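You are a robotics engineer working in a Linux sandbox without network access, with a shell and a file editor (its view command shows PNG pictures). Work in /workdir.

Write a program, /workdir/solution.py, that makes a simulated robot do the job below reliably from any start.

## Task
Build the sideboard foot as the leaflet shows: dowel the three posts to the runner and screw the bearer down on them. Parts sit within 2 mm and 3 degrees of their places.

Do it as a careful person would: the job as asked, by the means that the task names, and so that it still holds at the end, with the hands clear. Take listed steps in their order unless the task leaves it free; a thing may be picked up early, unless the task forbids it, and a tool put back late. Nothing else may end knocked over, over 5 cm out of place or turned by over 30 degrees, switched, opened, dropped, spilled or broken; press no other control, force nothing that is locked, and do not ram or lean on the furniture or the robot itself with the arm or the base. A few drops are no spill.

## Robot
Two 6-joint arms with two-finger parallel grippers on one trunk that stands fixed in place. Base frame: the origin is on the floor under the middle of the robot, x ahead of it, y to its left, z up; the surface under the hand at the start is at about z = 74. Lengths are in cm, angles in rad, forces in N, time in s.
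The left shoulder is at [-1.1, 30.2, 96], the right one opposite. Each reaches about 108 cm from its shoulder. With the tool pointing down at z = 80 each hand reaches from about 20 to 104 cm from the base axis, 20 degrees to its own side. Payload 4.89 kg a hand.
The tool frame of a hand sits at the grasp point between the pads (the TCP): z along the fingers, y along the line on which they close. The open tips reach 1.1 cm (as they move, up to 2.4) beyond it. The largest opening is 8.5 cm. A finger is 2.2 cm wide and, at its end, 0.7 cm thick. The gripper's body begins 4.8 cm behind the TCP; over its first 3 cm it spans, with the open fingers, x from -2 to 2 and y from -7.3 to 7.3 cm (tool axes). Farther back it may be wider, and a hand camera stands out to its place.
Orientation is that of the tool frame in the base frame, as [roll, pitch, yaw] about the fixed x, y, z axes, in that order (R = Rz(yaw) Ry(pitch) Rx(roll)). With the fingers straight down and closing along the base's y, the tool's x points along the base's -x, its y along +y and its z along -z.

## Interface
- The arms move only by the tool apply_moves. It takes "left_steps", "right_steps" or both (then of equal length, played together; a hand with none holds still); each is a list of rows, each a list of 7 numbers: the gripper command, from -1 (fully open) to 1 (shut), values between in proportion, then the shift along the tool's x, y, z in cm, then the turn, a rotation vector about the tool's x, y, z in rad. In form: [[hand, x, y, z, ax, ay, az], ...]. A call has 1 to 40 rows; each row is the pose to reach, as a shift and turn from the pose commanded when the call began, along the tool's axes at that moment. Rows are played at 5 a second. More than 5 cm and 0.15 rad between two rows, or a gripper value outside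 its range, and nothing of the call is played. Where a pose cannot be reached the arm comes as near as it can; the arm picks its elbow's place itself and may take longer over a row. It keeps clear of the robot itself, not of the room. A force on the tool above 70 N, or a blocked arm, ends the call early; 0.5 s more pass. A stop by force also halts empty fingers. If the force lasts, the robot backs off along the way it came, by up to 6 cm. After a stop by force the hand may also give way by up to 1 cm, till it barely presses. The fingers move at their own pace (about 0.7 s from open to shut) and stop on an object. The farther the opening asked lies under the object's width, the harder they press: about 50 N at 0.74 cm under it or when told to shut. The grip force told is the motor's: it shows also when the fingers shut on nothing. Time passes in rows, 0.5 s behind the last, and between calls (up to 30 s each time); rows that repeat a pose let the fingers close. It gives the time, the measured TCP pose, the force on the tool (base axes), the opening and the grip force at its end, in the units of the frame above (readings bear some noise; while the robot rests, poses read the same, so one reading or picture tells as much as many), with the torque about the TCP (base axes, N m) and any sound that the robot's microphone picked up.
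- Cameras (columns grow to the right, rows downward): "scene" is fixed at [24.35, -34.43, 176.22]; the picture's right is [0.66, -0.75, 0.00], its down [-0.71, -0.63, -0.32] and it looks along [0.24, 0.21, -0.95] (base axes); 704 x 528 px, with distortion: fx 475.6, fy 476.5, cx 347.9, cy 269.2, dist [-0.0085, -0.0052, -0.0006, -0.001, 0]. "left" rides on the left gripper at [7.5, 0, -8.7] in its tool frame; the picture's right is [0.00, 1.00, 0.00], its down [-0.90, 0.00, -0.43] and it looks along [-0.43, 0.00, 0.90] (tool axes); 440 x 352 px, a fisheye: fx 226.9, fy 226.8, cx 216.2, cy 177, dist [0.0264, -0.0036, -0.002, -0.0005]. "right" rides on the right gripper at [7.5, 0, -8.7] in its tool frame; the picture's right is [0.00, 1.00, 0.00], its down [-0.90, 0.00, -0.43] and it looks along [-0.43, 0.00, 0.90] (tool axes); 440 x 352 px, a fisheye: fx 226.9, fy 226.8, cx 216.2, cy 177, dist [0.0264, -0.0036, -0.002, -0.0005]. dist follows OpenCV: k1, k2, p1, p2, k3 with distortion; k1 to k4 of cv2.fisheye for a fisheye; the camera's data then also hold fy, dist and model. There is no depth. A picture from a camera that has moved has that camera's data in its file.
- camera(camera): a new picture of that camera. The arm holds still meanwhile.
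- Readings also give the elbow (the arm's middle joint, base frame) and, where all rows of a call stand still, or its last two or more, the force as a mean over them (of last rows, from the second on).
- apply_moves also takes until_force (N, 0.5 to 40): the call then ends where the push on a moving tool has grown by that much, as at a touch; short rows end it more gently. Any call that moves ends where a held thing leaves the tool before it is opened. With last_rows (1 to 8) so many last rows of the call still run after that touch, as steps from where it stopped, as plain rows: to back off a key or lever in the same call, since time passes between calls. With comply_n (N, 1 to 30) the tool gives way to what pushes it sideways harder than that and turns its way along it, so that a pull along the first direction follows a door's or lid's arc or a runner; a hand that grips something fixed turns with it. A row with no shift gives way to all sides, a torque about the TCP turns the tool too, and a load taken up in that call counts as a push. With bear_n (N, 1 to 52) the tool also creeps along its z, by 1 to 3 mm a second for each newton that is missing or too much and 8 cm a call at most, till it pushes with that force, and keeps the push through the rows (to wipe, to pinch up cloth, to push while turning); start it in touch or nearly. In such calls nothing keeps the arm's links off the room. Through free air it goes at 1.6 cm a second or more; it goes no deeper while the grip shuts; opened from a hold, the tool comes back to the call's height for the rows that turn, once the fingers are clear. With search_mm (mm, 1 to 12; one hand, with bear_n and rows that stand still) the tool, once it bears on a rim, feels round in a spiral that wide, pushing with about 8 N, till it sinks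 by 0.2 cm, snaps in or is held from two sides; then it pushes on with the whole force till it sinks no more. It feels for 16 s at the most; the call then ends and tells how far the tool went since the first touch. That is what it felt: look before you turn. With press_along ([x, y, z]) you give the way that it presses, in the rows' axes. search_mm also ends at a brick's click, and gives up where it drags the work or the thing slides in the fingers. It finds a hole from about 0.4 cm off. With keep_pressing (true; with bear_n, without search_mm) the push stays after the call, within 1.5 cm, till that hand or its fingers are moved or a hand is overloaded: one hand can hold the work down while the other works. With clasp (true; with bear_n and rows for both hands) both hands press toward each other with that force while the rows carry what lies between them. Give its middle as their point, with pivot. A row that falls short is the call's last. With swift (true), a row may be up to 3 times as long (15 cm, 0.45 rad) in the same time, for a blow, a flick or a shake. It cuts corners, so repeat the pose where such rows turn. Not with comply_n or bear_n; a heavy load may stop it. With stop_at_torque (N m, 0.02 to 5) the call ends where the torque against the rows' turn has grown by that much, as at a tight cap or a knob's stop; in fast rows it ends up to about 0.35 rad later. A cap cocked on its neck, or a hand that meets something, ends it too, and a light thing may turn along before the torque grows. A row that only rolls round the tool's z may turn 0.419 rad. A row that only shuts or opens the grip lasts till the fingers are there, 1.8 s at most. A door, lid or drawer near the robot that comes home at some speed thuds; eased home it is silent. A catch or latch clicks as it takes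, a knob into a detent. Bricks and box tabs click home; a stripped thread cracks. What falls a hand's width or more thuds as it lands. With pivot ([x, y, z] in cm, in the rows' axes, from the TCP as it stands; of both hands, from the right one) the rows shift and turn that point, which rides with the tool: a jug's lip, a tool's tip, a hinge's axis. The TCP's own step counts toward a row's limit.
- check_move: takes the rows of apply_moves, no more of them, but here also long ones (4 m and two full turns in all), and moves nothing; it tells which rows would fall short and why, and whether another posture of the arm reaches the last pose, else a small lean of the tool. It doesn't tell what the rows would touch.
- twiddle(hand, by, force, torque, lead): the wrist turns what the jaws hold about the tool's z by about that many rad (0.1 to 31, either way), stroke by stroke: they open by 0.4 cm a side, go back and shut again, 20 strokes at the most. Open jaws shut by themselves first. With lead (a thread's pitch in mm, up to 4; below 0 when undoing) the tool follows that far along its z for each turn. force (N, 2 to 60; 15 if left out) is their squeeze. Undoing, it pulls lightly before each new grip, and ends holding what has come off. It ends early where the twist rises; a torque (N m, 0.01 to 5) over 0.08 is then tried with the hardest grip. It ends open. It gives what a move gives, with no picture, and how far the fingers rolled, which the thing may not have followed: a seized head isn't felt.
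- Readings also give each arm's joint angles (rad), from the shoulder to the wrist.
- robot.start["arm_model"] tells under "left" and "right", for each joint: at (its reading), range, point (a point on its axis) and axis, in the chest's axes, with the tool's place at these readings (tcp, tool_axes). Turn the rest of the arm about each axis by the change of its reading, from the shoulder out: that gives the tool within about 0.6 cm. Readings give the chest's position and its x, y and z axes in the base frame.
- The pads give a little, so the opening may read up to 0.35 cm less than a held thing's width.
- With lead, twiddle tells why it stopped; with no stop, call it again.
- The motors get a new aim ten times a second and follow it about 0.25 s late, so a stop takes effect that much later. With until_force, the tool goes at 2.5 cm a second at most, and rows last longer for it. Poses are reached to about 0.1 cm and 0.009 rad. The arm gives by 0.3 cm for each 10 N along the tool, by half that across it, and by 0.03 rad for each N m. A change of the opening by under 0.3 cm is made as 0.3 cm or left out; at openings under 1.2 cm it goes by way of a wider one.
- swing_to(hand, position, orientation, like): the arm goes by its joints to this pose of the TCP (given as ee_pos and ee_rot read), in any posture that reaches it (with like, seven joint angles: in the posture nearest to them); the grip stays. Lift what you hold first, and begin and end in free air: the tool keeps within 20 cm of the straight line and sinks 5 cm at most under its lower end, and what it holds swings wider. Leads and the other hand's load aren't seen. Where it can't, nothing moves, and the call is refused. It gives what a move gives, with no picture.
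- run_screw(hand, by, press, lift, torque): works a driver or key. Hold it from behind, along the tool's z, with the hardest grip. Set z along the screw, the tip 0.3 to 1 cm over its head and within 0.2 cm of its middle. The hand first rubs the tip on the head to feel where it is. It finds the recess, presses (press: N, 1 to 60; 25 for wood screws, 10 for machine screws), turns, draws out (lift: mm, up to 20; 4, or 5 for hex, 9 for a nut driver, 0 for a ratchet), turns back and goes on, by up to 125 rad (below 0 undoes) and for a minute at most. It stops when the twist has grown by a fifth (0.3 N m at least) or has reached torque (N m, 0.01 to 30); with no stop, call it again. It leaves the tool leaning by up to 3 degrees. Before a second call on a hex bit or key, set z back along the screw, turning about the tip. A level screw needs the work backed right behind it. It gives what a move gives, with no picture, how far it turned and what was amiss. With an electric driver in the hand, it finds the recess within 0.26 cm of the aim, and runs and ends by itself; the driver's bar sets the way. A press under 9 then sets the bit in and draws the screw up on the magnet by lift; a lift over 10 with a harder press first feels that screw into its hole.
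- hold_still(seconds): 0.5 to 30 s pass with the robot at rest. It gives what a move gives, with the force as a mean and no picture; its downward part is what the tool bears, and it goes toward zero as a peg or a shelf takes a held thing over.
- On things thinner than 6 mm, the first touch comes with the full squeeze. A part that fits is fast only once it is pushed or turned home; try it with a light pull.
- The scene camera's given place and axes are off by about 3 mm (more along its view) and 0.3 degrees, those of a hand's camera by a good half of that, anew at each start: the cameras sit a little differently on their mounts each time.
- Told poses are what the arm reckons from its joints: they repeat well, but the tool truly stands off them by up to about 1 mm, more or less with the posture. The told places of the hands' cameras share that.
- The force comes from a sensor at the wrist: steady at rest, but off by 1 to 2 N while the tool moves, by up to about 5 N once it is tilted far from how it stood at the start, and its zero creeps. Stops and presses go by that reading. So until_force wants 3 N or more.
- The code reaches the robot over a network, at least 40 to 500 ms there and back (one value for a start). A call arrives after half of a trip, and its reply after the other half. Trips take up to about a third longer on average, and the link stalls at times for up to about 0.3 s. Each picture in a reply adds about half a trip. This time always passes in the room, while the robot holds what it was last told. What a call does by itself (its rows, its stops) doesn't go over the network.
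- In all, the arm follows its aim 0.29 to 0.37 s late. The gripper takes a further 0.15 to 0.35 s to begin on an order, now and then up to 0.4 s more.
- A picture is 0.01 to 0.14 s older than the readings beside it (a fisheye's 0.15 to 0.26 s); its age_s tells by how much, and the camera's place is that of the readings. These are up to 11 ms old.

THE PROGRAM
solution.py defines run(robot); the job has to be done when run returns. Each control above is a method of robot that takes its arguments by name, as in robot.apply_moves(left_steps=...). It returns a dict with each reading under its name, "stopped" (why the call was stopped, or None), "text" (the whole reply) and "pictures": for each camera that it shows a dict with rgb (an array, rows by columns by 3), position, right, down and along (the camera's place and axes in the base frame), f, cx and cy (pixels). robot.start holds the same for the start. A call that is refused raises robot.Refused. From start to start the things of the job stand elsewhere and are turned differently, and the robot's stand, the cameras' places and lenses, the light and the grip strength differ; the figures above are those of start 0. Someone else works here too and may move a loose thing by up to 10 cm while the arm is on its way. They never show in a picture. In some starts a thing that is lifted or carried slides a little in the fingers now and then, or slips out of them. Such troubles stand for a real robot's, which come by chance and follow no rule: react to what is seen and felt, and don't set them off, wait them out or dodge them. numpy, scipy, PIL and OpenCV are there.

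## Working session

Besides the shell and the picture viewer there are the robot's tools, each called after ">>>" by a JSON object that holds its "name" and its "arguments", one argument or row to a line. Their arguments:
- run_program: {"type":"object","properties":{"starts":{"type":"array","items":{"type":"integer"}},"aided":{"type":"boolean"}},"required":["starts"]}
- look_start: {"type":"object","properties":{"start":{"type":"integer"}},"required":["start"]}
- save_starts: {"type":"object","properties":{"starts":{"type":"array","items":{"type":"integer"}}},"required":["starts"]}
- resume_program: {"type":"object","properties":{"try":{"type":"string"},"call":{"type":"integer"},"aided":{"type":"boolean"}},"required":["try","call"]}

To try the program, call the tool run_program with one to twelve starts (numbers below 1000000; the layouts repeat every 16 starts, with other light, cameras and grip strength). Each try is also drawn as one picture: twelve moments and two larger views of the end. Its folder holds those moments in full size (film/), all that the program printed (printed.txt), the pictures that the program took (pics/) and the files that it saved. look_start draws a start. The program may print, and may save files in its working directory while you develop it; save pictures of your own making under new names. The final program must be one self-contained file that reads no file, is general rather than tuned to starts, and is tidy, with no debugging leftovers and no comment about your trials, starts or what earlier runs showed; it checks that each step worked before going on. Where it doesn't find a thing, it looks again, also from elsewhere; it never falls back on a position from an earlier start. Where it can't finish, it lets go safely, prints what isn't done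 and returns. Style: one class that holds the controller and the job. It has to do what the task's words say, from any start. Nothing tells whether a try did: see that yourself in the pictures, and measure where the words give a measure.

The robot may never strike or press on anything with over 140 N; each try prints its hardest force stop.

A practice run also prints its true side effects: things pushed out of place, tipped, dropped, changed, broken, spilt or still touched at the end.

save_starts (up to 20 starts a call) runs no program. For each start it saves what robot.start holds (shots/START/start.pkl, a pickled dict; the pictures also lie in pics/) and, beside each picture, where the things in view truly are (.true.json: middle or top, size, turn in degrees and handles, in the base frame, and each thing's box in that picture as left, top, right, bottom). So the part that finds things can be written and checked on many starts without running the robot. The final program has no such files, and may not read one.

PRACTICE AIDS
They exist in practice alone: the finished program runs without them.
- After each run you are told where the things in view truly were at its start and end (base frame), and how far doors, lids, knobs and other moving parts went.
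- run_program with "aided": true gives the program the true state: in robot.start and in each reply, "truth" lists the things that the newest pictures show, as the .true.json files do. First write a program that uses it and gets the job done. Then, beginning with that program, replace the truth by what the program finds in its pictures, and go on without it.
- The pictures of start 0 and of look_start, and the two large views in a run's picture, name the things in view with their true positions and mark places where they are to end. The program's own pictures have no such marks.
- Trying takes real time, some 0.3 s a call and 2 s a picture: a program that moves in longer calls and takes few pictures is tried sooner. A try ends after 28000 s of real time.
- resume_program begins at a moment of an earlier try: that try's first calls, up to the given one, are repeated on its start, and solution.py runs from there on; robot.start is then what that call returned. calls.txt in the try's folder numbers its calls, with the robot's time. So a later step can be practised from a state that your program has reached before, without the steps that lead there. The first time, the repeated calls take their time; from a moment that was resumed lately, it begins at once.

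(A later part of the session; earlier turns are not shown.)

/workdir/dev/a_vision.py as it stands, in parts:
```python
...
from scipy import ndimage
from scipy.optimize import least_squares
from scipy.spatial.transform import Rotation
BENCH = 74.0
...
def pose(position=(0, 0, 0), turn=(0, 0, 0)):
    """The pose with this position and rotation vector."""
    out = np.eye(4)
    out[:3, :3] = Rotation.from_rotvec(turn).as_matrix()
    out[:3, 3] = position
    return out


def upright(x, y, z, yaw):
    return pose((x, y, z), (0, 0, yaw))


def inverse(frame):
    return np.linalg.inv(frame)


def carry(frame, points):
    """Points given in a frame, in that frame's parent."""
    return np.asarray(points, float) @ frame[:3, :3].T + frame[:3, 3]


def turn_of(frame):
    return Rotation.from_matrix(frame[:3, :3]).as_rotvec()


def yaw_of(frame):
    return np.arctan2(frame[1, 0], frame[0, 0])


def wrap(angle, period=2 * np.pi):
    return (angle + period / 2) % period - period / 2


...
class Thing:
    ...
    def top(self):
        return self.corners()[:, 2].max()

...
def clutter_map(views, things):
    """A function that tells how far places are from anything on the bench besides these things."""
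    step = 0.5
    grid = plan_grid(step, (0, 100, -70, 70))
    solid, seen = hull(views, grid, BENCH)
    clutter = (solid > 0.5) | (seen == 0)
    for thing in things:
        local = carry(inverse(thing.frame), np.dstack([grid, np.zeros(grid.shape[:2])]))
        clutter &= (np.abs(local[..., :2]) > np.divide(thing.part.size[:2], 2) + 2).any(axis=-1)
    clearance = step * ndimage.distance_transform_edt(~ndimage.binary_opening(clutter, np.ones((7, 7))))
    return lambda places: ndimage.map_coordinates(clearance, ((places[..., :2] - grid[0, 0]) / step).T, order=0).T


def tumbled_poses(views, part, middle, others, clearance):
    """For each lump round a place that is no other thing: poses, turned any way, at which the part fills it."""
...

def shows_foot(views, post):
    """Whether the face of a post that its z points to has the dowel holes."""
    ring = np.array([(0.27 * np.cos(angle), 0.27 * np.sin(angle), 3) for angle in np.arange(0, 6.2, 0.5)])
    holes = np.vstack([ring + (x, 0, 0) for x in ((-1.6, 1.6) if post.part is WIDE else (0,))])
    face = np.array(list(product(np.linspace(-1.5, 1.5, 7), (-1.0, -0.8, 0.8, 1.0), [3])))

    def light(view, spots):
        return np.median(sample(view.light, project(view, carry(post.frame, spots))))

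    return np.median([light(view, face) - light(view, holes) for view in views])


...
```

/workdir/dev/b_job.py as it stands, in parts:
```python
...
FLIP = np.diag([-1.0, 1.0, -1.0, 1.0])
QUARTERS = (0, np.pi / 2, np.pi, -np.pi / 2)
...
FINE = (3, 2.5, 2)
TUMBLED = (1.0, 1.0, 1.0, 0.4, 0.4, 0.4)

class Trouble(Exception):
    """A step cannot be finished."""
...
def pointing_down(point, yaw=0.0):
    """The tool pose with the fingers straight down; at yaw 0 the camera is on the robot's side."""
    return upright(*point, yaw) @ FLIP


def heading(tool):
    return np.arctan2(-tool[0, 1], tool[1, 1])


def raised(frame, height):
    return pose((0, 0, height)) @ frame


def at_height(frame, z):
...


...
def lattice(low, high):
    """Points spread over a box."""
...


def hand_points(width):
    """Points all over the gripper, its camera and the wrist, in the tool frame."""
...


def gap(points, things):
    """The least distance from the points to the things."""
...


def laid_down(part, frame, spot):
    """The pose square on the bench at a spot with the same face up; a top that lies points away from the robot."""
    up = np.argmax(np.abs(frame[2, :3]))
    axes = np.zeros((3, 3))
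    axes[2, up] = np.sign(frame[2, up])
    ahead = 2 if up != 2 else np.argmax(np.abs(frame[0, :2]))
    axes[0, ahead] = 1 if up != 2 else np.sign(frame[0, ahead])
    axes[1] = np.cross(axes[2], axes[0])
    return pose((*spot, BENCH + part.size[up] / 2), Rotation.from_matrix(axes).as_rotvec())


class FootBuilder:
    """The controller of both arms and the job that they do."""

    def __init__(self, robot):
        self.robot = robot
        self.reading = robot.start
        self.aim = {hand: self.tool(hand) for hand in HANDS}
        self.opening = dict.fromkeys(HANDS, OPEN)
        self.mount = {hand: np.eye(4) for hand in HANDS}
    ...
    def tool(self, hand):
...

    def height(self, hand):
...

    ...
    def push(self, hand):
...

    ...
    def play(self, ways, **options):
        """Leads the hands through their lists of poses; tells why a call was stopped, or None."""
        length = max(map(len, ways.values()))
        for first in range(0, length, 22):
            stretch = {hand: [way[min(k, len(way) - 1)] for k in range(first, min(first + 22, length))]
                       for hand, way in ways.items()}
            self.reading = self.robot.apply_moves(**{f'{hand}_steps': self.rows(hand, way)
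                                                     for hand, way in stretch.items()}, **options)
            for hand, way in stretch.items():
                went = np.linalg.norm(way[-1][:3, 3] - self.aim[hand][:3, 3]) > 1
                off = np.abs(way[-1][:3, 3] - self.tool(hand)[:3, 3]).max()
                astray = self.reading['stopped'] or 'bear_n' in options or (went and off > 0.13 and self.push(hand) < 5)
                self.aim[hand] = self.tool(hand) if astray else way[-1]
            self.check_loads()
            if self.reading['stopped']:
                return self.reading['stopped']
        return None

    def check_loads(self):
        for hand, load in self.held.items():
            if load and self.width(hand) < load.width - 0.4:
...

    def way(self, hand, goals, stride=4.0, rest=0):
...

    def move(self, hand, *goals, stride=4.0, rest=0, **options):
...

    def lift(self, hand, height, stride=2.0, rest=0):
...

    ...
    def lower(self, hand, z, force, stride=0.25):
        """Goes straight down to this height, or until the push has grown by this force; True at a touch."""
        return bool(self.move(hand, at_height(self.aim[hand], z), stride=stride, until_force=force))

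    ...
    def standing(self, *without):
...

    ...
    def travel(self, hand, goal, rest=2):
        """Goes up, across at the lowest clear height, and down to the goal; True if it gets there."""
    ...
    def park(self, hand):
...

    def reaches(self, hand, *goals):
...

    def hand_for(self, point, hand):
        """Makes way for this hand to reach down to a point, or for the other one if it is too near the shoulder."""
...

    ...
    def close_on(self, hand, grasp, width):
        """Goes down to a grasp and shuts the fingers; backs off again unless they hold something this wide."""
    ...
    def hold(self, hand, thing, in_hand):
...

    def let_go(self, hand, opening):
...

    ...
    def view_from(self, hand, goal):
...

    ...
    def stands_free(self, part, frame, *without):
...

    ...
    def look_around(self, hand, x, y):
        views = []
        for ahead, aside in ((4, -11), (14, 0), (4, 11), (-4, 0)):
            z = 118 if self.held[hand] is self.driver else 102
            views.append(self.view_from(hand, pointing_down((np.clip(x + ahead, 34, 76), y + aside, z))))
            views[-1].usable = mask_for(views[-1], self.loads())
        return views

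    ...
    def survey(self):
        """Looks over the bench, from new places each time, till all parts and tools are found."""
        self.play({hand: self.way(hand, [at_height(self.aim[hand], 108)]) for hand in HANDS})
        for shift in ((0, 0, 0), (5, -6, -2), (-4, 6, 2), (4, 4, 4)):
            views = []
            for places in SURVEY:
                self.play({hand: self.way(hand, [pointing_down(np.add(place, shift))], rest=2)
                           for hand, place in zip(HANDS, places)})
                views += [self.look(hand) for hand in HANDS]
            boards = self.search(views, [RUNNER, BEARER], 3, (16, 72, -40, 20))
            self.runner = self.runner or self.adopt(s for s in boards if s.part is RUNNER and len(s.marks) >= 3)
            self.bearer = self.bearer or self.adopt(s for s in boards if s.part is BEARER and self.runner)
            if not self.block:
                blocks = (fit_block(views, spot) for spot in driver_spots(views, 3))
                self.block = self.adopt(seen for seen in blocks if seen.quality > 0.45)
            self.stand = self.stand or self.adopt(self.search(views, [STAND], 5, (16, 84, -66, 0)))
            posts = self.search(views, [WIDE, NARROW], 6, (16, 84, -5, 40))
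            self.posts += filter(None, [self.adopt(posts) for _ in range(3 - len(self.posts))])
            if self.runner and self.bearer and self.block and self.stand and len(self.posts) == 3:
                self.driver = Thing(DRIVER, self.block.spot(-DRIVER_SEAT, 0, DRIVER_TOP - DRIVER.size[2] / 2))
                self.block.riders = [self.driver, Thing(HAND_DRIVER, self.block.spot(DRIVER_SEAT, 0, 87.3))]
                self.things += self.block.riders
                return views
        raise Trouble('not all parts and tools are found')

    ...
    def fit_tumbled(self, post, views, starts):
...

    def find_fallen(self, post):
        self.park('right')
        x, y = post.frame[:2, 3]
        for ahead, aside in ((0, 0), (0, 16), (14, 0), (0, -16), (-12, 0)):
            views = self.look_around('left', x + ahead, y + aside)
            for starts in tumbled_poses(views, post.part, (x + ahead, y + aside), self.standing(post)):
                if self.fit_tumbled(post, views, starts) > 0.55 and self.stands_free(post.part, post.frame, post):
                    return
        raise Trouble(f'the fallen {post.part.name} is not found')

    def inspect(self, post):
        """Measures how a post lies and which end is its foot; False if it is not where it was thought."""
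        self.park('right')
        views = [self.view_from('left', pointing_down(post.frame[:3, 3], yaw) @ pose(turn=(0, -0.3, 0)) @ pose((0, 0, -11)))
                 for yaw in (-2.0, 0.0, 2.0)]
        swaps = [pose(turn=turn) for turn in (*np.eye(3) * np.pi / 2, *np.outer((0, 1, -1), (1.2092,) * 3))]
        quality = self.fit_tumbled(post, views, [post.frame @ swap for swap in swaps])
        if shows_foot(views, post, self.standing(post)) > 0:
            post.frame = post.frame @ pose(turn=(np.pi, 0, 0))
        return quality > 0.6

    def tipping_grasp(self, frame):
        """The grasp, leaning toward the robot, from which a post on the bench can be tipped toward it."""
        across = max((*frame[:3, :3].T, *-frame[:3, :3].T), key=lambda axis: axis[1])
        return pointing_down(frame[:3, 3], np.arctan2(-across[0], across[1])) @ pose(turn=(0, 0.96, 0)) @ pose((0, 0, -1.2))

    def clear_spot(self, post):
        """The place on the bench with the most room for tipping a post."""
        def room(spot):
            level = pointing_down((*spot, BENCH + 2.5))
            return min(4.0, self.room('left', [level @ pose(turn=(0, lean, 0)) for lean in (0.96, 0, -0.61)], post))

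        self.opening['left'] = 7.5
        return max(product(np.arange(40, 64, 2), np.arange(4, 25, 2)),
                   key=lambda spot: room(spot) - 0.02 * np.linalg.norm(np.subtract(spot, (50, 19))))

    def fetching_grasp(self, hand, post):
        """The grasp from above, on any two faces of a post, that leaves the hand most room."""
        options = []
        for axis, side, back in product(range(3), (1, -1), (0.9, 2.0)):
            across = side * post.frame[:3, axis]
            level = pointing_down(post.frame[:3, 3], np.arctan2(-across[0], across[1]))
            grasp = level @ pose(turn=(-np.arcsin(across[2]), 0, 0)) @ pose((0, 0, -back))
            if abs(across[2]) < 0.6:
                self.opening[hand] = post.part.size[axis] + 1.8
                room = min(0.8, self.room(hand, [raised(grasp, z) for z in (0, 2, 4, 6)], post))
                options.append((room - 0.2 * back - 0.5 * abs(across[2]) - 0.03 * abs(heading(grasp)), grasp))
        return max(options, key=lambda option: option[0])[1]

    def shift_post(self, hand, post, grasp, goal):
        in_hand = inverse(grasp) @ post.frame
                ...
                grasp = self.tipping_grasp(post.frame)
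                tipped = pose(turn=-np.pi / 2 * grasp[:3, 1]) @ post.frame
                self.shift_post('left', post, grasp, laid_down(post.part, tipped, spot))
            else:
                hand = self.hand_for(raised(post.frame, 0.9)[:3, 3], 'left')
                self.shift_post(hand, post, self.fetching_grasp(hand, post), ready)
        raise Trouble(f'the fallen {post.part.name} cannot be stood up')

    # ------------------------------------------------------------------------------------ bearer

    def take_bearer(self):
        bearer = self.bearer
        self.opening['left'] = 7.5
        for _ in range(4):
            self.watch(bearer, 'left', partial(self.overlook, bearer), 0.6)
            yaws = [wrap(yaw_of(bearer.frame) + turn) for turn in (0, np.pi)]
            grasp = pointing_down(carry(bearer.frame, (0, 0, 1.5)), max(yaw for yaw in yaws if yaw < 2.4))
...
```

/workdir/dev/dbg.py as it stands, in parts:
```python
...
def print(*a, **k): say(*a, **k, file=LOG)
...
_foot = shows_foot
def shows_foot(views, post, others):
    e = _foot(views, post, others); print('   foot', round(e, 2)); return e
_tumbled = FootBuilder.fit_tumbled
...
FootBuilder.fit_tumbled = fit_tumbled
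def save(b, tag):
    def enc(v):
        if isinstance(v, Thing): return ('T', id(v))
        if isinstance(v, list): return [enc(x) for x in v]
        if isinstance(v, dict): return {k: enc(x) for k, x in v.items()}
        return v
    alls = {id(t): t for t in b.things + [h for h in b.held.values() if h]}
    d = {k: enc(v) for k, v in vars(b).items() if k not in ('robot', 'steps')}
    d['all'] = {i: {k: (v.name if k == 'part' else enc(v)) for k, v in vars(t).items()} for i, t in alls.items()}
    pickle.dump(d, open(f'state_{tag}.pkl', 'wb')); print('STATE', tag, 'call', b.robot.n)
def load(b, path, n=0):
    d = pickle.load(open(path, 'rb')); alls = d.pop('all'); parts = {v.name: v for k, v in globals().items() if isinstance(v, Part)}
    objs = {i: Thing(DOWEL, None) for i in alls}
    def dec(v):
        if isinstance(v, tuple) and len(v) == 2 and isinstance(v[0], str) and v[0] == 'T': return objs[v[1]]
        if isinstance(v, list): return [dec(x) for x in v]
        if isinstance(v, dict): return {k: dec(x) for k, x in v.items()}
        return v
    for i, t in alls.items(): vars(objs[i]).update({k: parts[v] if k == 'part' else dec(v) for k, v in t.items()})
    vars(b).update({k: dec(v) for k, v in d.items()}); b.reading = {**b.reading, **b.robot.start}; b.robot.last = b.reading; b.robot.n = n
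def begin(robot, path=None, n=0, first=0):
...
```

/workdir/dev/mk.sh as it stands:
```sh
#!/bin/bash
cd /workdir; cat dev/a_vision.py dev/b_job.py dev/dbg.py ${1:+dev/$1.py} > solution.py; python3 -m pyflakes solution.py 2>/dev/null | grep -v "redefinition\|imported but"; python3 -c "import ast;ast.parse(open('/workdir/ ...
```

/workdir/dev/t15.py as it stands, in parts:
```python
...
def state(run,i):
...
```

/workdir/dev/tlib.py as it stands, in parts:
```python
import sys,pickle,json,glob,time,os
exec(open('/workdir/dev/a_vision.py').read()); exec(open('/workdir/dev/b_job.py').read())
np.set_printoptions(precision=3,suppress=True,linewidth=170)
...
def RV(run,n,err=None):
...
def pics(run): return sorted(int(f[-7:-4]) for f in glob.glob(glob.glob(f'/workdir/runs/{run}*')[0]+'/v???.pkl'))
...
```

View /workdir/pics/a.png

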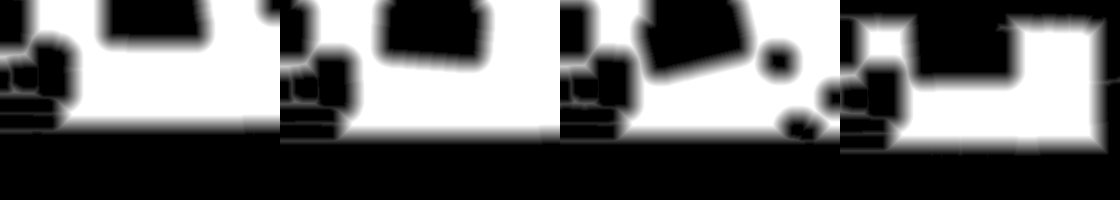

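```bash
cd /workdir && python3 - <<'E'
p='dev/b_job.py'; s=open(p).read()
def rep(a,b,n=1):
    global s
    assert s.count(a)==n,(a,s.count(a)); s=s.replace(a,b)
a=s.index("    def find_fallen(self, post):"); b=s.index("    # ------------------------------------------------------------------------------------ bearer")
s=s[:a]+'''    def inspect(self, post):
        """Measures how a post lies and, if an end is up, which; False if it is not where it was thought."""
        self.park('right')
        views = [self.view_from('left', pointing_down([*post.frame[:2, 3], post.top() + 8], yaw)) for yaw in (1.3, 0, -1.3)]
        swaps = [pose(turn=turn) for turn in (*np.eye(3) * np.pi / 2, *np.outer((0, 1, -1), (1.2092,) * 3))]
        quality = self.fit_tumbled(post, views, [post.frame @ swap for swap in swaps])
        if post.frame[2, 2] < 0:
            post.frame = post.frame @ FLIP
        if post.frame[2, 2] > 0.9 and shows_foot(views, post) > 0.3:
            post.frame = post.frame @ FLIP
        return quality > 0.7

    def find_fallen(self, post):
        self.park('right')
        x, y = post.frame[:2, 3]
        for ahead, aside in ((0, 0), (0, 14), (8, -6), (-8, 6), (0, -16)):
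            views = self.look_around('left', x + ahead, y + aside)
            for starts in tumbled_poses(views, post.part, (x + ahead, y + aside), self.standing(post), self.clearance):
                if self.fit_tumbled(post, views, starts) > 0.5 and self.stands_free(post.part, post.frame, post) \\
                        and self.inspect(post):
                    return
        raise Trouble(f'the fallen {post.part.name} is not found')

    def clear_spot(self, post):
        """The place and direction on the bench with the most room for tipping a post."""
        def tools(spot):
            return [raised(spot, 2.5) @ FLIP @ pose(turn=(0, lean, 0)) for lean in (TIPPING, 0, TIPPING - np.pi / 2)]

        def room(spot):
            points = np.vstack([carry(tool, hand_points(7.5)) for tool in tools(spot)])
            beyond = np.maximum(points, (spot[0, 3], -np.inf, 0))
            least = min(gap(points, self.standing(post)), self.clearance(beyond).min(), self.clearance(spot[None, :3, 3])[0] - 5)
            return min(3.0, least) - 0.02 * np.linalg.norm(spot[:2, 3] - post.frame[:2, 3]) - 0.2 * abs(yaw_of(spot))

        spots = [upright(x, y, BENCH, yaw) for x, y, yaw in product(range(34, 70, 3), range(-12, 30, 3), (0, 0.7, -0.7, 1.4, -1.4))]
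        for spot in sorted(spots, key=room, reverse=True)[:30]:
            if self.reaches('left', raised(tools(spot)[1], 15), *tools(spot)):
                return spot
        raise Trouble(f'there is no room to stand the {post.part.name} up')

    def fetching_grasp(self, hand, post, goal):
        """The grasp from above, on any two faces of a post, that leaves the hand most room."""
        options = []
        for axis, side, back in product(range(3), (1, -1), (0.9, 2.0)):
            across = side * post.frame[:3, axis]
            level = pointing_down(post.frame[:3, 3], np.arctan2(-across[0], across[1]))
            grasp = level @ pose(turn=(-np.arcsin(across[2]), 0, 0)) @ pose((0, 0, -back))
            twist = max(abs(heading(grasp)), abs(heading(goal @ inverse(post.frame) @ grasp)))
            if abs(across[2]) < 0.6:
                self.opening[hand] = post.part.size[axis] + 1.8
                room = min(0.8, self.room(hand, [raised(grasp, z) for z in (0, 2, 4, 6)], post))
                options.append((room - 0.2 * back - 0.5 * abs(across[2]) - 0.03 * twist - (twist > 2.4), grasp))
        return max(options, key=lambda option: option[0])[1]

    def shift_post(self, hand, post, grasp, goal):
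        in_hand = inverse(grasp) @ post.frame
        width = np.abs(in_hand[1, :3]) @ post.part.size
        self.opening[hand] = width + 1.8
        if self.close_on(hand, grasp, width):
            self.hold(hand, post, in_hand)
            self.lift(hand, 4.5)
            self.travel(hand, raised(goal @ inverse(in_hand), 4.5), rest=1)
            self.lower(hand, self.height(hand) - 5, 5, 0.3)
            self.let_go(hand, width + 1.8).frame = goal
            self.lift(hand, 8)

    def stand_up(self, post):
        """Finds a fallen post and tips it, a quarter turn at a time, till it stands on its foot."""
        self.find_fallen(post)
        spot = None
        for _ in range(7):
            flat = post.top() < BENCH + 6.4 and np.abs(post.frame[2, :3]).max() > 0.995
            grasp = self.grasp('left', raised(post.frame, 0.7), QUARTERS[1::2], post)
            if flat and post.frame[2, 2] > 0.9 and (spot is not None or self.room('left', [grasp], post) > 0.8):
                post.frame = post.spot(0, 0, BENCH + 3)
                return
            spot = self.clear_spot(post) if spot is None else spot
            there = inverse(spot) @ post.frame
            if abs(there[2, 2]) < 0.9 and there[0, 2] < 0:
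                post.frame, there = post.frame @ FLIP, there @ FLIP
            if flat and np.linalg.norm(there[:2, 3]) < 2 and max(there[0, 2], -there[2, 2]) > 0.95:
                level = pointing_down(post.frame[:3, 3], yaw_of(spot) + wrap(np.arctan2(*there[1::-1, np.argmax(np.abs(there[0, :3]))]), np.pi))
                tipped = pose(turn=-np.pi / 2 * level[:3, 1]) @ post.frame
                self.shift_post('left', post, level @ pose(turn=(0, TIPPING, 0)) @ pose((0, 0, -1.2)), laid_down(post.part, tipped, spot))
            else:
                hand = self.hand_for(raised(post.frame, 0.9)[:3, 3], 'left')
                ready = laid_down(post.part, post.frame, spot)
                self.shift_post(hand, post, self.fetching_grasp(hand, post, ready), ready)
            if not self.inspect(post):
                self.find_fallen(post)
        raise Trouble(f'the fallen {post.part.name} cannot be stood up')

'''+s[b:]
a=s.index("def laid_down"); b=s.index("class FootBuilder")
s=s[:a]+'''def laid_down(part, frame, spot):
    """The pose square on the bench at a spot with the same face up; a post that lies points along the spot's x."""
    there = inverse(spot) @ frame
    up = np.argmax(np.abs(there[2, :3]))
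    ahead = 2 if up != 2 else np.argmax(np.abs(there[0, :2]))
    square = pose((0, 0, part.size[up] / 2))
    square[2, :3], square[0, :3] = (np.copysign(1, there[row, axis]) * np.eye(3)[axis] for row, axis in ((2, up), (0, ahead)))
    square[1, :3] = np.cross(square[2, :3], square[0, :3])
    return spot @ square


'''+s[b:]
rep("TUMBLED = (1.0","TIPPING = 0.96\nTUMBLED = (1.0")
rep("np.clip(x + ahead, 34, 76)","np.clip(x + ahead, 34, 68)")
rep("""                self.things += self.block.riders
""","""                self.things += self.block.riders
                self.clearance = clutter_map(views, self.things)
""")
rep("""                went = np.linalg.norm(way[-1][:3, 3] - self.aim[hand][:3, 3]) > 1
                off = np.abs(way[-1][:3, 3] - self.tool(hand)[:3, 3]).max()
                astray = self.reading['stopped'] or 'bear_n' in options or (went and off > 0.13 and self.push(hand) < 5)
                self.aim[hand] = self.tool(hand) if astray else way[-1]
            self.check_loads()
            if self.reading['stopped']:
                return self.reading['stopped']
        return None
""","""                went = np.linalg.norm(way[-1][:3, 3] - self.aim[hand][:3, 3]) > 1
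                off = np.abs(way[-1][:3, 3] - self.tool(hand)[:3, 3]).max()
                askew = np.linalg.norm(turn_of(inverse(way[-1]) @ self.tool(hand)))
                stopped = stopped or bool(self.reading['stopped']) or \\
                    ('out of reach' in self.reading['text'] and (off > 0.3 or askew > 0.02))
                self.aim[hand] = self.tool(hand) if stopped or (went and off > 0.13 and self.push(hand) < 5) else way[-1]
            self.check_loads()
            if stopped:
                break
        return stopped
""")
rep("""        length = max(map(len, ways.values()))
""","""        length, stopped = max(map(len, ways.values())), False
""")
rep("tells why a call was stopped, or None.","True if they were stopped or fell short.")
rep("return bool(self.move(hand, at_height(self.aim[hand], z), stride=stride, until_force=force))","return self.move(hand, at_height(self.aim[hand], z), stride=stride, until_force=force)")
open(p,'w').write(s)

p='dev/a_vision.py'; s=open(p).read()
rep('''    clearance = step * ndimage.distance_transform_edt(~ndimage.binary_opening(clutter, np.ones((7, 7))))
    return lambda places: ndimage.map_coordinates(clearance, ((places[..., :2] - grid[0, 0]) / step).T, order=0).T
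''','''    distance = step * ndimage.distance_transform_edt(~ndimage.binary_opening(clutter, np.ones((7, 7))))
    return RegularGridInterpolator((grid[:, 0, 0], grid[0, :, 1]), distance, 'nearest', bounds_error=False, fill_value=0)
''')
rep("from scipy.optimize","from scipy.interpolate import RegularGridInterpolator\nfrom scipy.optimize")
open(p,'w').write(s)
p='dev/b_job.py'; s=open(p).read()
rep("""            beyond = np.maximum(points, (spot[0, 3], -np.inf, 0))
            least = min(gap(points, self.standing(post)), self.clearance(beyond).min(), self.clearance(spot[None, :3, 3])[0] - 5)
""","""            beyond = np.maximum(points[:, :2], (spot[0, 3], -np.inf))
            least = min(gap(points, self.standing(post)), self.clearance(beyond).min(), self.clearance(spot[:2, 3])[0] - 5)
""")
open(p,'w').write(s)
p='dev/dbg.py'; s=open(p).read()
rep("""def shows_foot(views, post, others):
    e = _foot(views, post, others)""","""def shows_foot(views, post):
    e = _foot(views, post)""")
rep("def save(b, tag):","""_spot = FootBuilder.clear_spot
def clear_spot(self, post):
    t0 = time.time(); s = _spot(self, post); print('   spot', s[:3, 3], round(yaw_of(s), 2), round(time.time() - t0, 1), 's'); return s
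FootBuilder.clear_spot = clear_spot
def save(b, tag):""")
open(p,'w').write(s)
E
cat > dev/t25.py <<'E'
exec(open('/workdir/dev/t15.py').read())
for run in sorted(glob.glob('/workdir/runs/030*'))+['/workdir/runs/024_start120','/workdir/runs/024_start121','/workdir/runs/024_start123','/workdir/runs/029_start126']:
    name=os.path.basename(run); b=state(name,'1')
    P=pics(name)[:8]; W={n:pickle.load(open(f'{run}/v{n:03d}.pkl','rb'))['who'] for n in P}
    sv=[RV(name,n) for n in P if W[n].startswith('survey')]
    b.clearance=clutter_map(sv,b.things); b.reaches=lambda *a:True
    for post in b.posts[:2]:
        t0=time.time(); s=b.clear_spot(post)
        tools=[raised(s, 2.5) @ FLIP @ pose(turn=(0, lean, 0)) for lean in (TIPPING, 0, TIPPING - np.pi / 2)]
        points = np.vstack([carry(tool, hand_points(7.5)) for tool in tools])
        print(name,s[:2,3],round(yaw_of(s),1),gap(points,b.standing(post)).round(1),b.clearance(np.maximum(points[:, :2], (s[0, 3], -np.inf))).min().round(1),round(time.time()-t0,1))
E
python3 dev/t25.py
```

```text
030_start128 [67. 27.] 0.0 3.9 3.5 1.4
030_start128 [55. 24.] 0.0 3.6 6.5 1.5
030_start129 [37. 21.] -0.7 2.7 7.6 1.4
030_start129 [67. 21.] 0.7 4.2 3.2 1.4
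030_start130 [40. 27.] 0.0 3.4 3.0 1.4
030_start130 [34. -6.] 0.0 1.0 7.0 1.4
030_start131 [34. 27.] -0.7 3.6 6.1 1.4
030_start131 [34. 12.] 0.0 1.8 6.0 1.4
024_start120 [58. 27.] 0.7 4.0 3.2 1.4
024_start120 [37.  6.] 0.0 1.7 7.5 1.4
024_start121 [52. 15.] 1.4 1.4 1.0 1.4
024_start121 [34. 18.] 0.0 0.0 4.0 1.4
024_start123 [34. 24.] -1.4 3.4 5.5 1.4
024_start123 [43. 21.] 0.7 2.0 2.5 1.4
029_start126 [67. 27.] -0.7 4.4 3.0 1.4
029_start126 [64. 18.] 0.0 5.0 5.5 1.4
```

```bash
cd /workdir && python3 - <<'E'
p='dev/b_job.py'; s=open(p).read()
def rep(a,b,n=1):
    global s
    assert s.count(a)==n,(a,s.count(a)); s=s.replace(a,b)
rep("""            points = np.vstack([carry(tool, hand_points(7.5)) for tool in tools(spot)])
""","""            points = np.vstack([carry(tool, body) for tool in tools(spot)])
""")
rep("""        spots = [upright(x, y, BENCH, yaw) for x, y, yaw in product(range(34, 70, 3), range(-12, 30, 3), (0, 0.7, -0.7, 1.4, -1.4))]
""","""        body = np.vstack([hand_points(7.5), lattice((-6, -6, -30), (6, 6, -20))[::3]])
        places = [place for place in product(range(28, 72, 2), range(-14, 34, 2)) if self.clearance(place) > 5]
        spots = [upright(*place, BENCH, yaw) for place, yaw in product(places, np.linspace(-2, 2, 9))]
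""")
rep("""            least = min(gap(points, self.standing(post)), self.clearance(beyond).min(), self.clearance(spot[:2, 3])[0] - 5)
            return min(3.0, least) - 0.02""","""            least = min(3.0, gap(points, self.standing(post)), self.clearance(beyond).min())
            return least - 0.02""")
rep("key=room, reverse=True)[:30]","key=room, reverse=True)[:60]")
open(p,'w').write(s)
E
python3 dev/t25.py; dev/mk.sh e13
```

```text
030_start128 [70. 26.] 0.0 4.3 4.5 3.8
030_start128 [56. 24.] 0.0 3.2 6.5 3.9
030_start129 [32. 22.] 0.0 3.5 5.2 4.4
030_start129 [66. 22.] 0.5 3.9 3.6 4.4
030_start130 [34. 28.] 0.0 4.4 5.4 3.8
030_start130 [36. 30.] 0.0 2.9 3.0 3.7
030_start131 [32. 26.] 0.0 3.4 8.0 3.8
030_start131 [30. 14.] 0.0 2.1 8.0 3.7
024_start120 [58. 28.] 0.5 3.6 2.9 4.4
024_start120 [58. 32.] 0.0 3.9 2.5 4.3
024_start121 [30. 32.] 0.0 3.8 5.3 3.4
024_start121 [28. 30.] 0.0 3.4 6.0 3.4
024_start123 [28. 26.] 0.0 3.1 6.5 4.1
024_start123 [42. 22.] 0.5 2.1 5.0 4.2
029_start126 [54. 30.] 0.0 3.3 5.5 4.7
029_start126 [62. 16.] 0.0 3.1 4.0 4.7
```

```bash
cd /workdir && python3 - <<'E'
p='dev/b_job.py'; s=open(p).read()
def rep(a,b,n=1):
    global s
    assert s.count(a)==n,(a,s.count(a)); s=s.replace(a,b)
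rep("""        places = [place for place in product(range(28, 72, 2), range(-14, 34, 2)) if self.clearance(place) > 5]
""","""        shoulder = self.robot.start['arm_model']['left']['point'][0][:2]
        places = [place for place in product(range(28, 72, 2), range(-14, 34, 2))
                  if self.clearance(place) > 5 and np.linalg.norm(np.subtract(place, shoulder)) > 34]
""")
rep("key=room, reverse=True)[:60]","key=room, reverse=True)[:150]")
open(p,'w').write(s)
p='dev/dbg.py'; s=open(p).read()
rep("b.reading = {**b.reading, **b.robot.start};","b.reading = {**b.reading, **b.robot.start}; b.robot.start = {**pickle.load(open('/workdir/shots/0/start.pkl', 'rb')), **b.robot.start};")
open(p,'w').write(s)
E
dev/mk.sh e13
```

```text
(no output)
```

>>> {"name": "run_program", "arguments": {
  "starts": [128,129,131,137],
  "aided": true
}}

```text
start 128: the program ran to its end; ended at 597 s after 283 calls; force stops 0; side effects: none; picture: runs/031_start128/film.png
truly, at the start (base frame, cm): foot runner middle [54.1, -9.4, 75.3], turned -82.0 degrees; wide post middle [39.3, 14.7, 77.0], turned -159.0 degrees; narrow post middle [60.5, 13.6, 77.0], turned 122.0 degrees; wide post middle [70.4, 13.9, 77.0], turned -167.0 degrees; foot bearer middle [40.1, -17.4, 74.9], turned -81.0 degrees; wooden dowel middle [45.6, -37.5, 77.8], turned -99.0 degrees; wooden dowel middle [45.2, -40.4, 77.8], turned -99.0 degrees; wood screw middle [44.7, -43.4, 76.6], turned -99.0 degrees; wooden dowel middle [44.1, -46.3, 77.8], turned -99.0 degrees; wooden dowel middle [48.1, -40.9, 77.8], turned -99.0 degrees; wooden dowel middle [47.6, -43.9, 77.8], turned -99.0 degrees; wood screw middle [47.2, -46.8, 76.6], turned -99.0 degrees; screw stand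 middle [46.4, -42.1, 75.9], turned -99.0 degrees; electric cross screwdriver middle [70.0, -26.8, 89.9], turned -115.0 degrees; cross screwdriver middle [66.6, -34.5, 84.1], turned -115.0 degrees; way bar (green end pushed in: it drives in; red: o middle [69.6, -26.6, 84.8], slid to 0.5 (shut -0.5, open 0.5)
truly, at the end (base frame, cm): foot runner middle [54.1, -9.4, 75.3], turned -81.0 degrees; wide post middle [47.9, 22.0, 77.0], turned 171.0 degrees; narrow post middle [67.9, 5.9, 77.0], turned 27.0 degrees; wide post middle [68.0, 26.0, 77.0], turned 172.0 degrees; foot bearer middle [40.1, -17.4, 74.9], turned -81.0 degrees; wooden dowel middle [44.1, -46.3, 77.8], turned -99.0 degrees; striped model door middle [53.7, 42.5, 79.5], turned -90.0 degrees; striped model door middle [57.2, 42.5, 79.5], turned -90.0 degrees; wide back panel middle [60.7, 42.5, 79.5], turned -90.0 degrees; narrow back panel middle [64.2, 42.5, 79.5], turned -90.0 degrees; panel holder middle [62.5, 42.5, 75.5], turned -90.0 degrees; narrow back panel middle [67.7, 42.5, 79.5], turned -90.0 degrees; wide back panel middle [71.2, 42.5, 79.5], turned -90.0 degrees; cross screwdriver middle [66.6, -34.5, 84.1], turned -115.0 degrees; screw stand middle [46.4, -42.1, 75.9], turned -99.0 degrees; electric cross screwdriver middle [70.0, -26.8, 89.9], turned -115.0 degrees
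truly, parts that move: way bar (green end pushed in: it drives in; red: o slides from -5 (shut) to 5 (open) mm: 5 at the start, 5 to 5 on the way, 5 at the end; electric cross screwdriver shaft turns from 0 (shut) to 360 (open) degrees: -0 at the start, -0 to -0 on the way, -0 at the end

start 129: the program ran to its end; ended at 511 s after 259 calls; force stops 0; side effects: none; picture: runs/031_start129/film.png
truly, at the start (base frame, cm): foot runner middle [52.6, -7.9, 75.3], turned -74.0 degrees; wide post middle [51.7, 26.5, 77.0], turned 177.0 degrees; narrow post middle [38.1, 18.8, 77.0], turned 166.0 degrees; wide post middle [59.7, 20.8, 77.0], turned -172.0 degrees; foot bearer middle [39.7, -5.2, 74.9], turned -93.0 degrees; wooden dowel middle [34.3, -30.1, 77.8], turned -97.0 degrees; wooden dowel middle [33.9, -33.1, 77.8], turned -97.0 degrees; wood screw middle [33.6, -36.1, 76.6], turned -97.0 degrees; wooden dowel middle [33.2, -39.0, 77.8], turned -97.0 degrees; wood screw middle [37.3, -30.5, 76.6], turned -97.0 degrees; wooden dowel middle [36.9, -33.4, 77.8], turned -97.0 degrees; wooden dowel middle [36.5, -36.4, 77.8], turned -97.0 degrees; wood screw middle [36.2, -39.4, 76.6], turned -97.0 degrees; electric cross screwdriver middle [58.3, -37.5, 89.9], turned -127.0 degrees; cross screwdriver middle [53.3, -44.2, 84.1], turned -127.0 degrees; way bar (green end pushed in: it drives in; red: o middle [57.9, -37.2, 84.8], slid to 0.5 (shut -0.5, open 0.5)
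truly, at the end (base frame, cm): foot runner middle [52.7, -7.9, 75.3], turned -74.0 degrees; wide post middle [43.9, 22.1, 77.0], turned 171.0 degrees; narrow post middle [64.1, 0.0, 77.0], turned -34.0 degrees; wide post middle [65.9, 22.0, 77.0], turned -159.0 degrees; foot bearer middle [39.7, -5.2, 74.9], turned -93.0 degrees; wooden dowel middle [34.3, -30.1, 77.8], turned -97.0 degrees; wooden dowel middle [33.9, -33.1, 77.8], turned -97.0 degrees; wooden dowel middle [33.2, -39.0, 77.8], turned -97.0 degrees; wooden dowel middle [36.9, -33.4, 77.8], turned -97.0 degrees; wooden dowel middle [36.5, -36.4, 77.8], turned -97.0 degrees; striped model door middle [48.7, 42.5, 79.5], turned -90.0 degrees; striped model door middle [52.2, 42.5, 79.5], turned -90.0 degrees; cross screwdriver middle [53.3, -44.2, 84.1], turned -127.0 degrees; electric cross screwdriver middle [58.3, -37.5, 89.9], turned -127.0 degrees; wide back panel middle [55.7, 42.5, 79.5], turned -90.0 degrees; narrow back panel middle [59.2, 42.5, 79.5], turned -90.0 degrees
truly, parts that move: way bar (green end pushed in: it drives in; red: o slides from -5 (shut) to 5 (open) mm: 5 at the start, 5 to 5 on the way, 5 at the end; electric cross screwdriver shaft turns from 0 (shut) to 360 (open) degrees: -0 at the start, -0 to -0 on the way, -0 at the end

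start 131: the program ran to its end; ended at 462 s after 240 calls; force stops 0; side effects: none; picture: runs/031_start131/film.png
truly, at the start (base frame, cm): foot runner middle [43.1, -3.6, 75.3], turned -92.0 degrees; wide post middle [33.5, 26.8, 77.0], turned 158.0 degrees; narrow post middle [53.0, 19.1, 77.0], turned 120.0 degrees; wide post middle [52.3, 28.2, 77.0], turned 158.0 degrees; foot bearer middle [31.3, -10.3, 74.9], turned -78.0 degrees; wooden dowel middle [32.3, -31.8, 77.8], turned -72.0 degrees; wooden dowel middle [33.2, -34.7, 77.8], turned -72.0 degrees; wood screw middle [34.2, -37.5, 76.6], turned -72.0 degrees; wooden dowel middle [35.1, -40.4, 77.8], turned -72.0 degrees; wood screw middle [35.1, -30.9, 76.6], turned -72.0 degrees; wooden dowel middle [36.0, -33.7, 77.8], turned -72.0 degrees; wooden dowel middle [37.0, -36.6, 77.8], turned -72.0 degrees; wood screw middle [38.0, -39.4, 76.6], turned -72.0 degrees; electric cross screwdriver middle [48.0, -36.9, 89.9], turned -83.0 degrees; cross screwdriver middle [49.2, -45.2, 84.1], turned -83.0 degrees; way bar (green end pushed in: it drives in; red: o middle [47.5, -36.9, 84.8], slid to 0.5 (shut -0.5, open 0.5)
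truly, at the end (base frame, cm): foot runner middle [43.1, -3.6, 75.3], turned -92.0 degrees; wide post middle [28.0, 15.9, 77.0], turned 139.0 degrees; narrow post middle [39.8, 22.0, 76.0], turned -56.0 degrees; wide post middle [52.3, 28.2, 77.0], turned 158.0 degrees; foot bearer middle [31.3, -10.3, 74.9], turned -78.0 degrees; wooden dowel middle [32.3, -31.8, 77.8], turned -72.0 degrees; wooden dowel middle [33.2, -34.7, 77.8], turned -72.0 degrees; wooden dowel middle [35.1, -40.4, 77.8], turned -72.0 degrees; wooden dowel middle [36.0, -33.7, 77.8], turned -72.0 degrees; wooden dowel middle [37.0, -36.6, 77.8], turned -72.0 degrees; cross screwdriver middle [49.2, -45.2, 84.1], turned -83.0 degrees; electric cross screwdriver middle [48.0, -36.9, 89.9], turned -83.0 degrees; striped model door middle [43.7, 47.5, 79.5], turned -90.0 degrees; striped model door middle [47.2, 47.5, 79.5], turned -90.0 degrees; wide back panel middle [50.7, 47.5, 79.5], turned -90.0 degrees; panel holder middle [52.5, 47.5, 75.5], turned -90.0 degrees
truly, parts that move: way bar (green end pushed in: it drives in; red: o slides from -5 (shut) to 5 (open) mm: 5 at the start, 5 to 5 on the way, 5 at the end; electric cross screwdriver shaft turns from 0 (shut) to 360 (open) degrees: -0 at the start, -0 to -0 on the way, -0 at the end

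start 137: the program ran to its end; ended at 650 s after 305 calls; force stops 0; side effects: none; picture: runs/031_start137/film.png
truly, at the start (base frame, cm): foot runner middle [42.9, -5.3, 75.3], turned -90.0 degrees; wide post middle [40.7, 17.4, 77.0], turned 167.0 degrees; narrow post middle [33.6, 18.6, 77.0], turned 146.0 degrees; wide post middle [49.9, 27.1, 77.0], turned 173.0 degrees; foot bearer middle [31.5, -1.7, 74.9], turned -86.0 degrees; wooden dowel middle [35.3, -26.9, 77.8], turned -88.0 degrees; wooden dowel middle [35.4, -29.9, 77.8], turned -88.0 degrees; wood screw middle [35.5, -33.0, 76.6], turned -88.0 degrees; wooden dowel middle [35.5, -35.9, 77.8], turned -88.0 degrees; wood screw middle [38.3, -26.9, 76.6], turned -88.0 degrees; wooden dowel middle [38.4, -29.9, 77.8], turned -88.0 degrees; wooden dowel middle [38.4, -32.9, 77.8], turned -88.0 degrees; wood screw middle [38.6, -35.9, 76.6], turned -88.0 degrees; cross screwdriver middle [59.0, -39.1, 84.1], turned -75.0 degrees; electric cross screwdriver middle [56.7, -31.1, 89.9], turned -75.0 degrees; foot leaflet middle [70.9, 7.6, 87.3], turned -91.0 degrees
truly, at the end (base frame, cm): foot runner middle [42.9, -5.3, 75.3], turned -90.0 degrees; wide post middle [40.7, 17.4, 77.0], turned 167.0 degrees; narrow post middle [52.0, 10.0, 77.0], turned 145.0 degrees; wide post middle [31.9, -4.0, 78.8], turned 4.0 degrees; foot bearer middle [31.5, -1.7, 74.9], turned -86.0 degrees; wooden dowel middle [35.3, -26.9, 77.8], turned -88.0 degrees; wooden dowel middle [35.4, -29.9, 77.8], turned -88.0 degrees; wood screw middle [35.5, -33.0, 76.6], turned -88.0 degrees; wooden dowel middle [35.5, -35.9, 77.8], turned -88.0 degrees; wood screw middle [38.3, -26.9,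 76.6], turned -88.0 degrees; wooden dowel middle [38.4, -29.9, 77.8], turned -88.0 degrees; wooden dowel middle [38.4, -32.9, 77.8], turned -88.0 degrees; wood screw middle [38.6, -35.9, 76.6], turned -88.0 degrees; cross screwdriver middle [59.0, -39.1, 84.1], turned -75.0 degrees; electric cross screwdriver middle [56.7, -31.1, 89.9], turned -75.0 degrees; screw stand middle [36.9, -31.4, 75.9], turned -88.0 degrees
truly, parts that move: way bar (green end pushed in: it drives in; red: o slides from -5 (shut) to 5 (open) mm: 5 at the start, 5 to 5 on the way, 5 at the end
```

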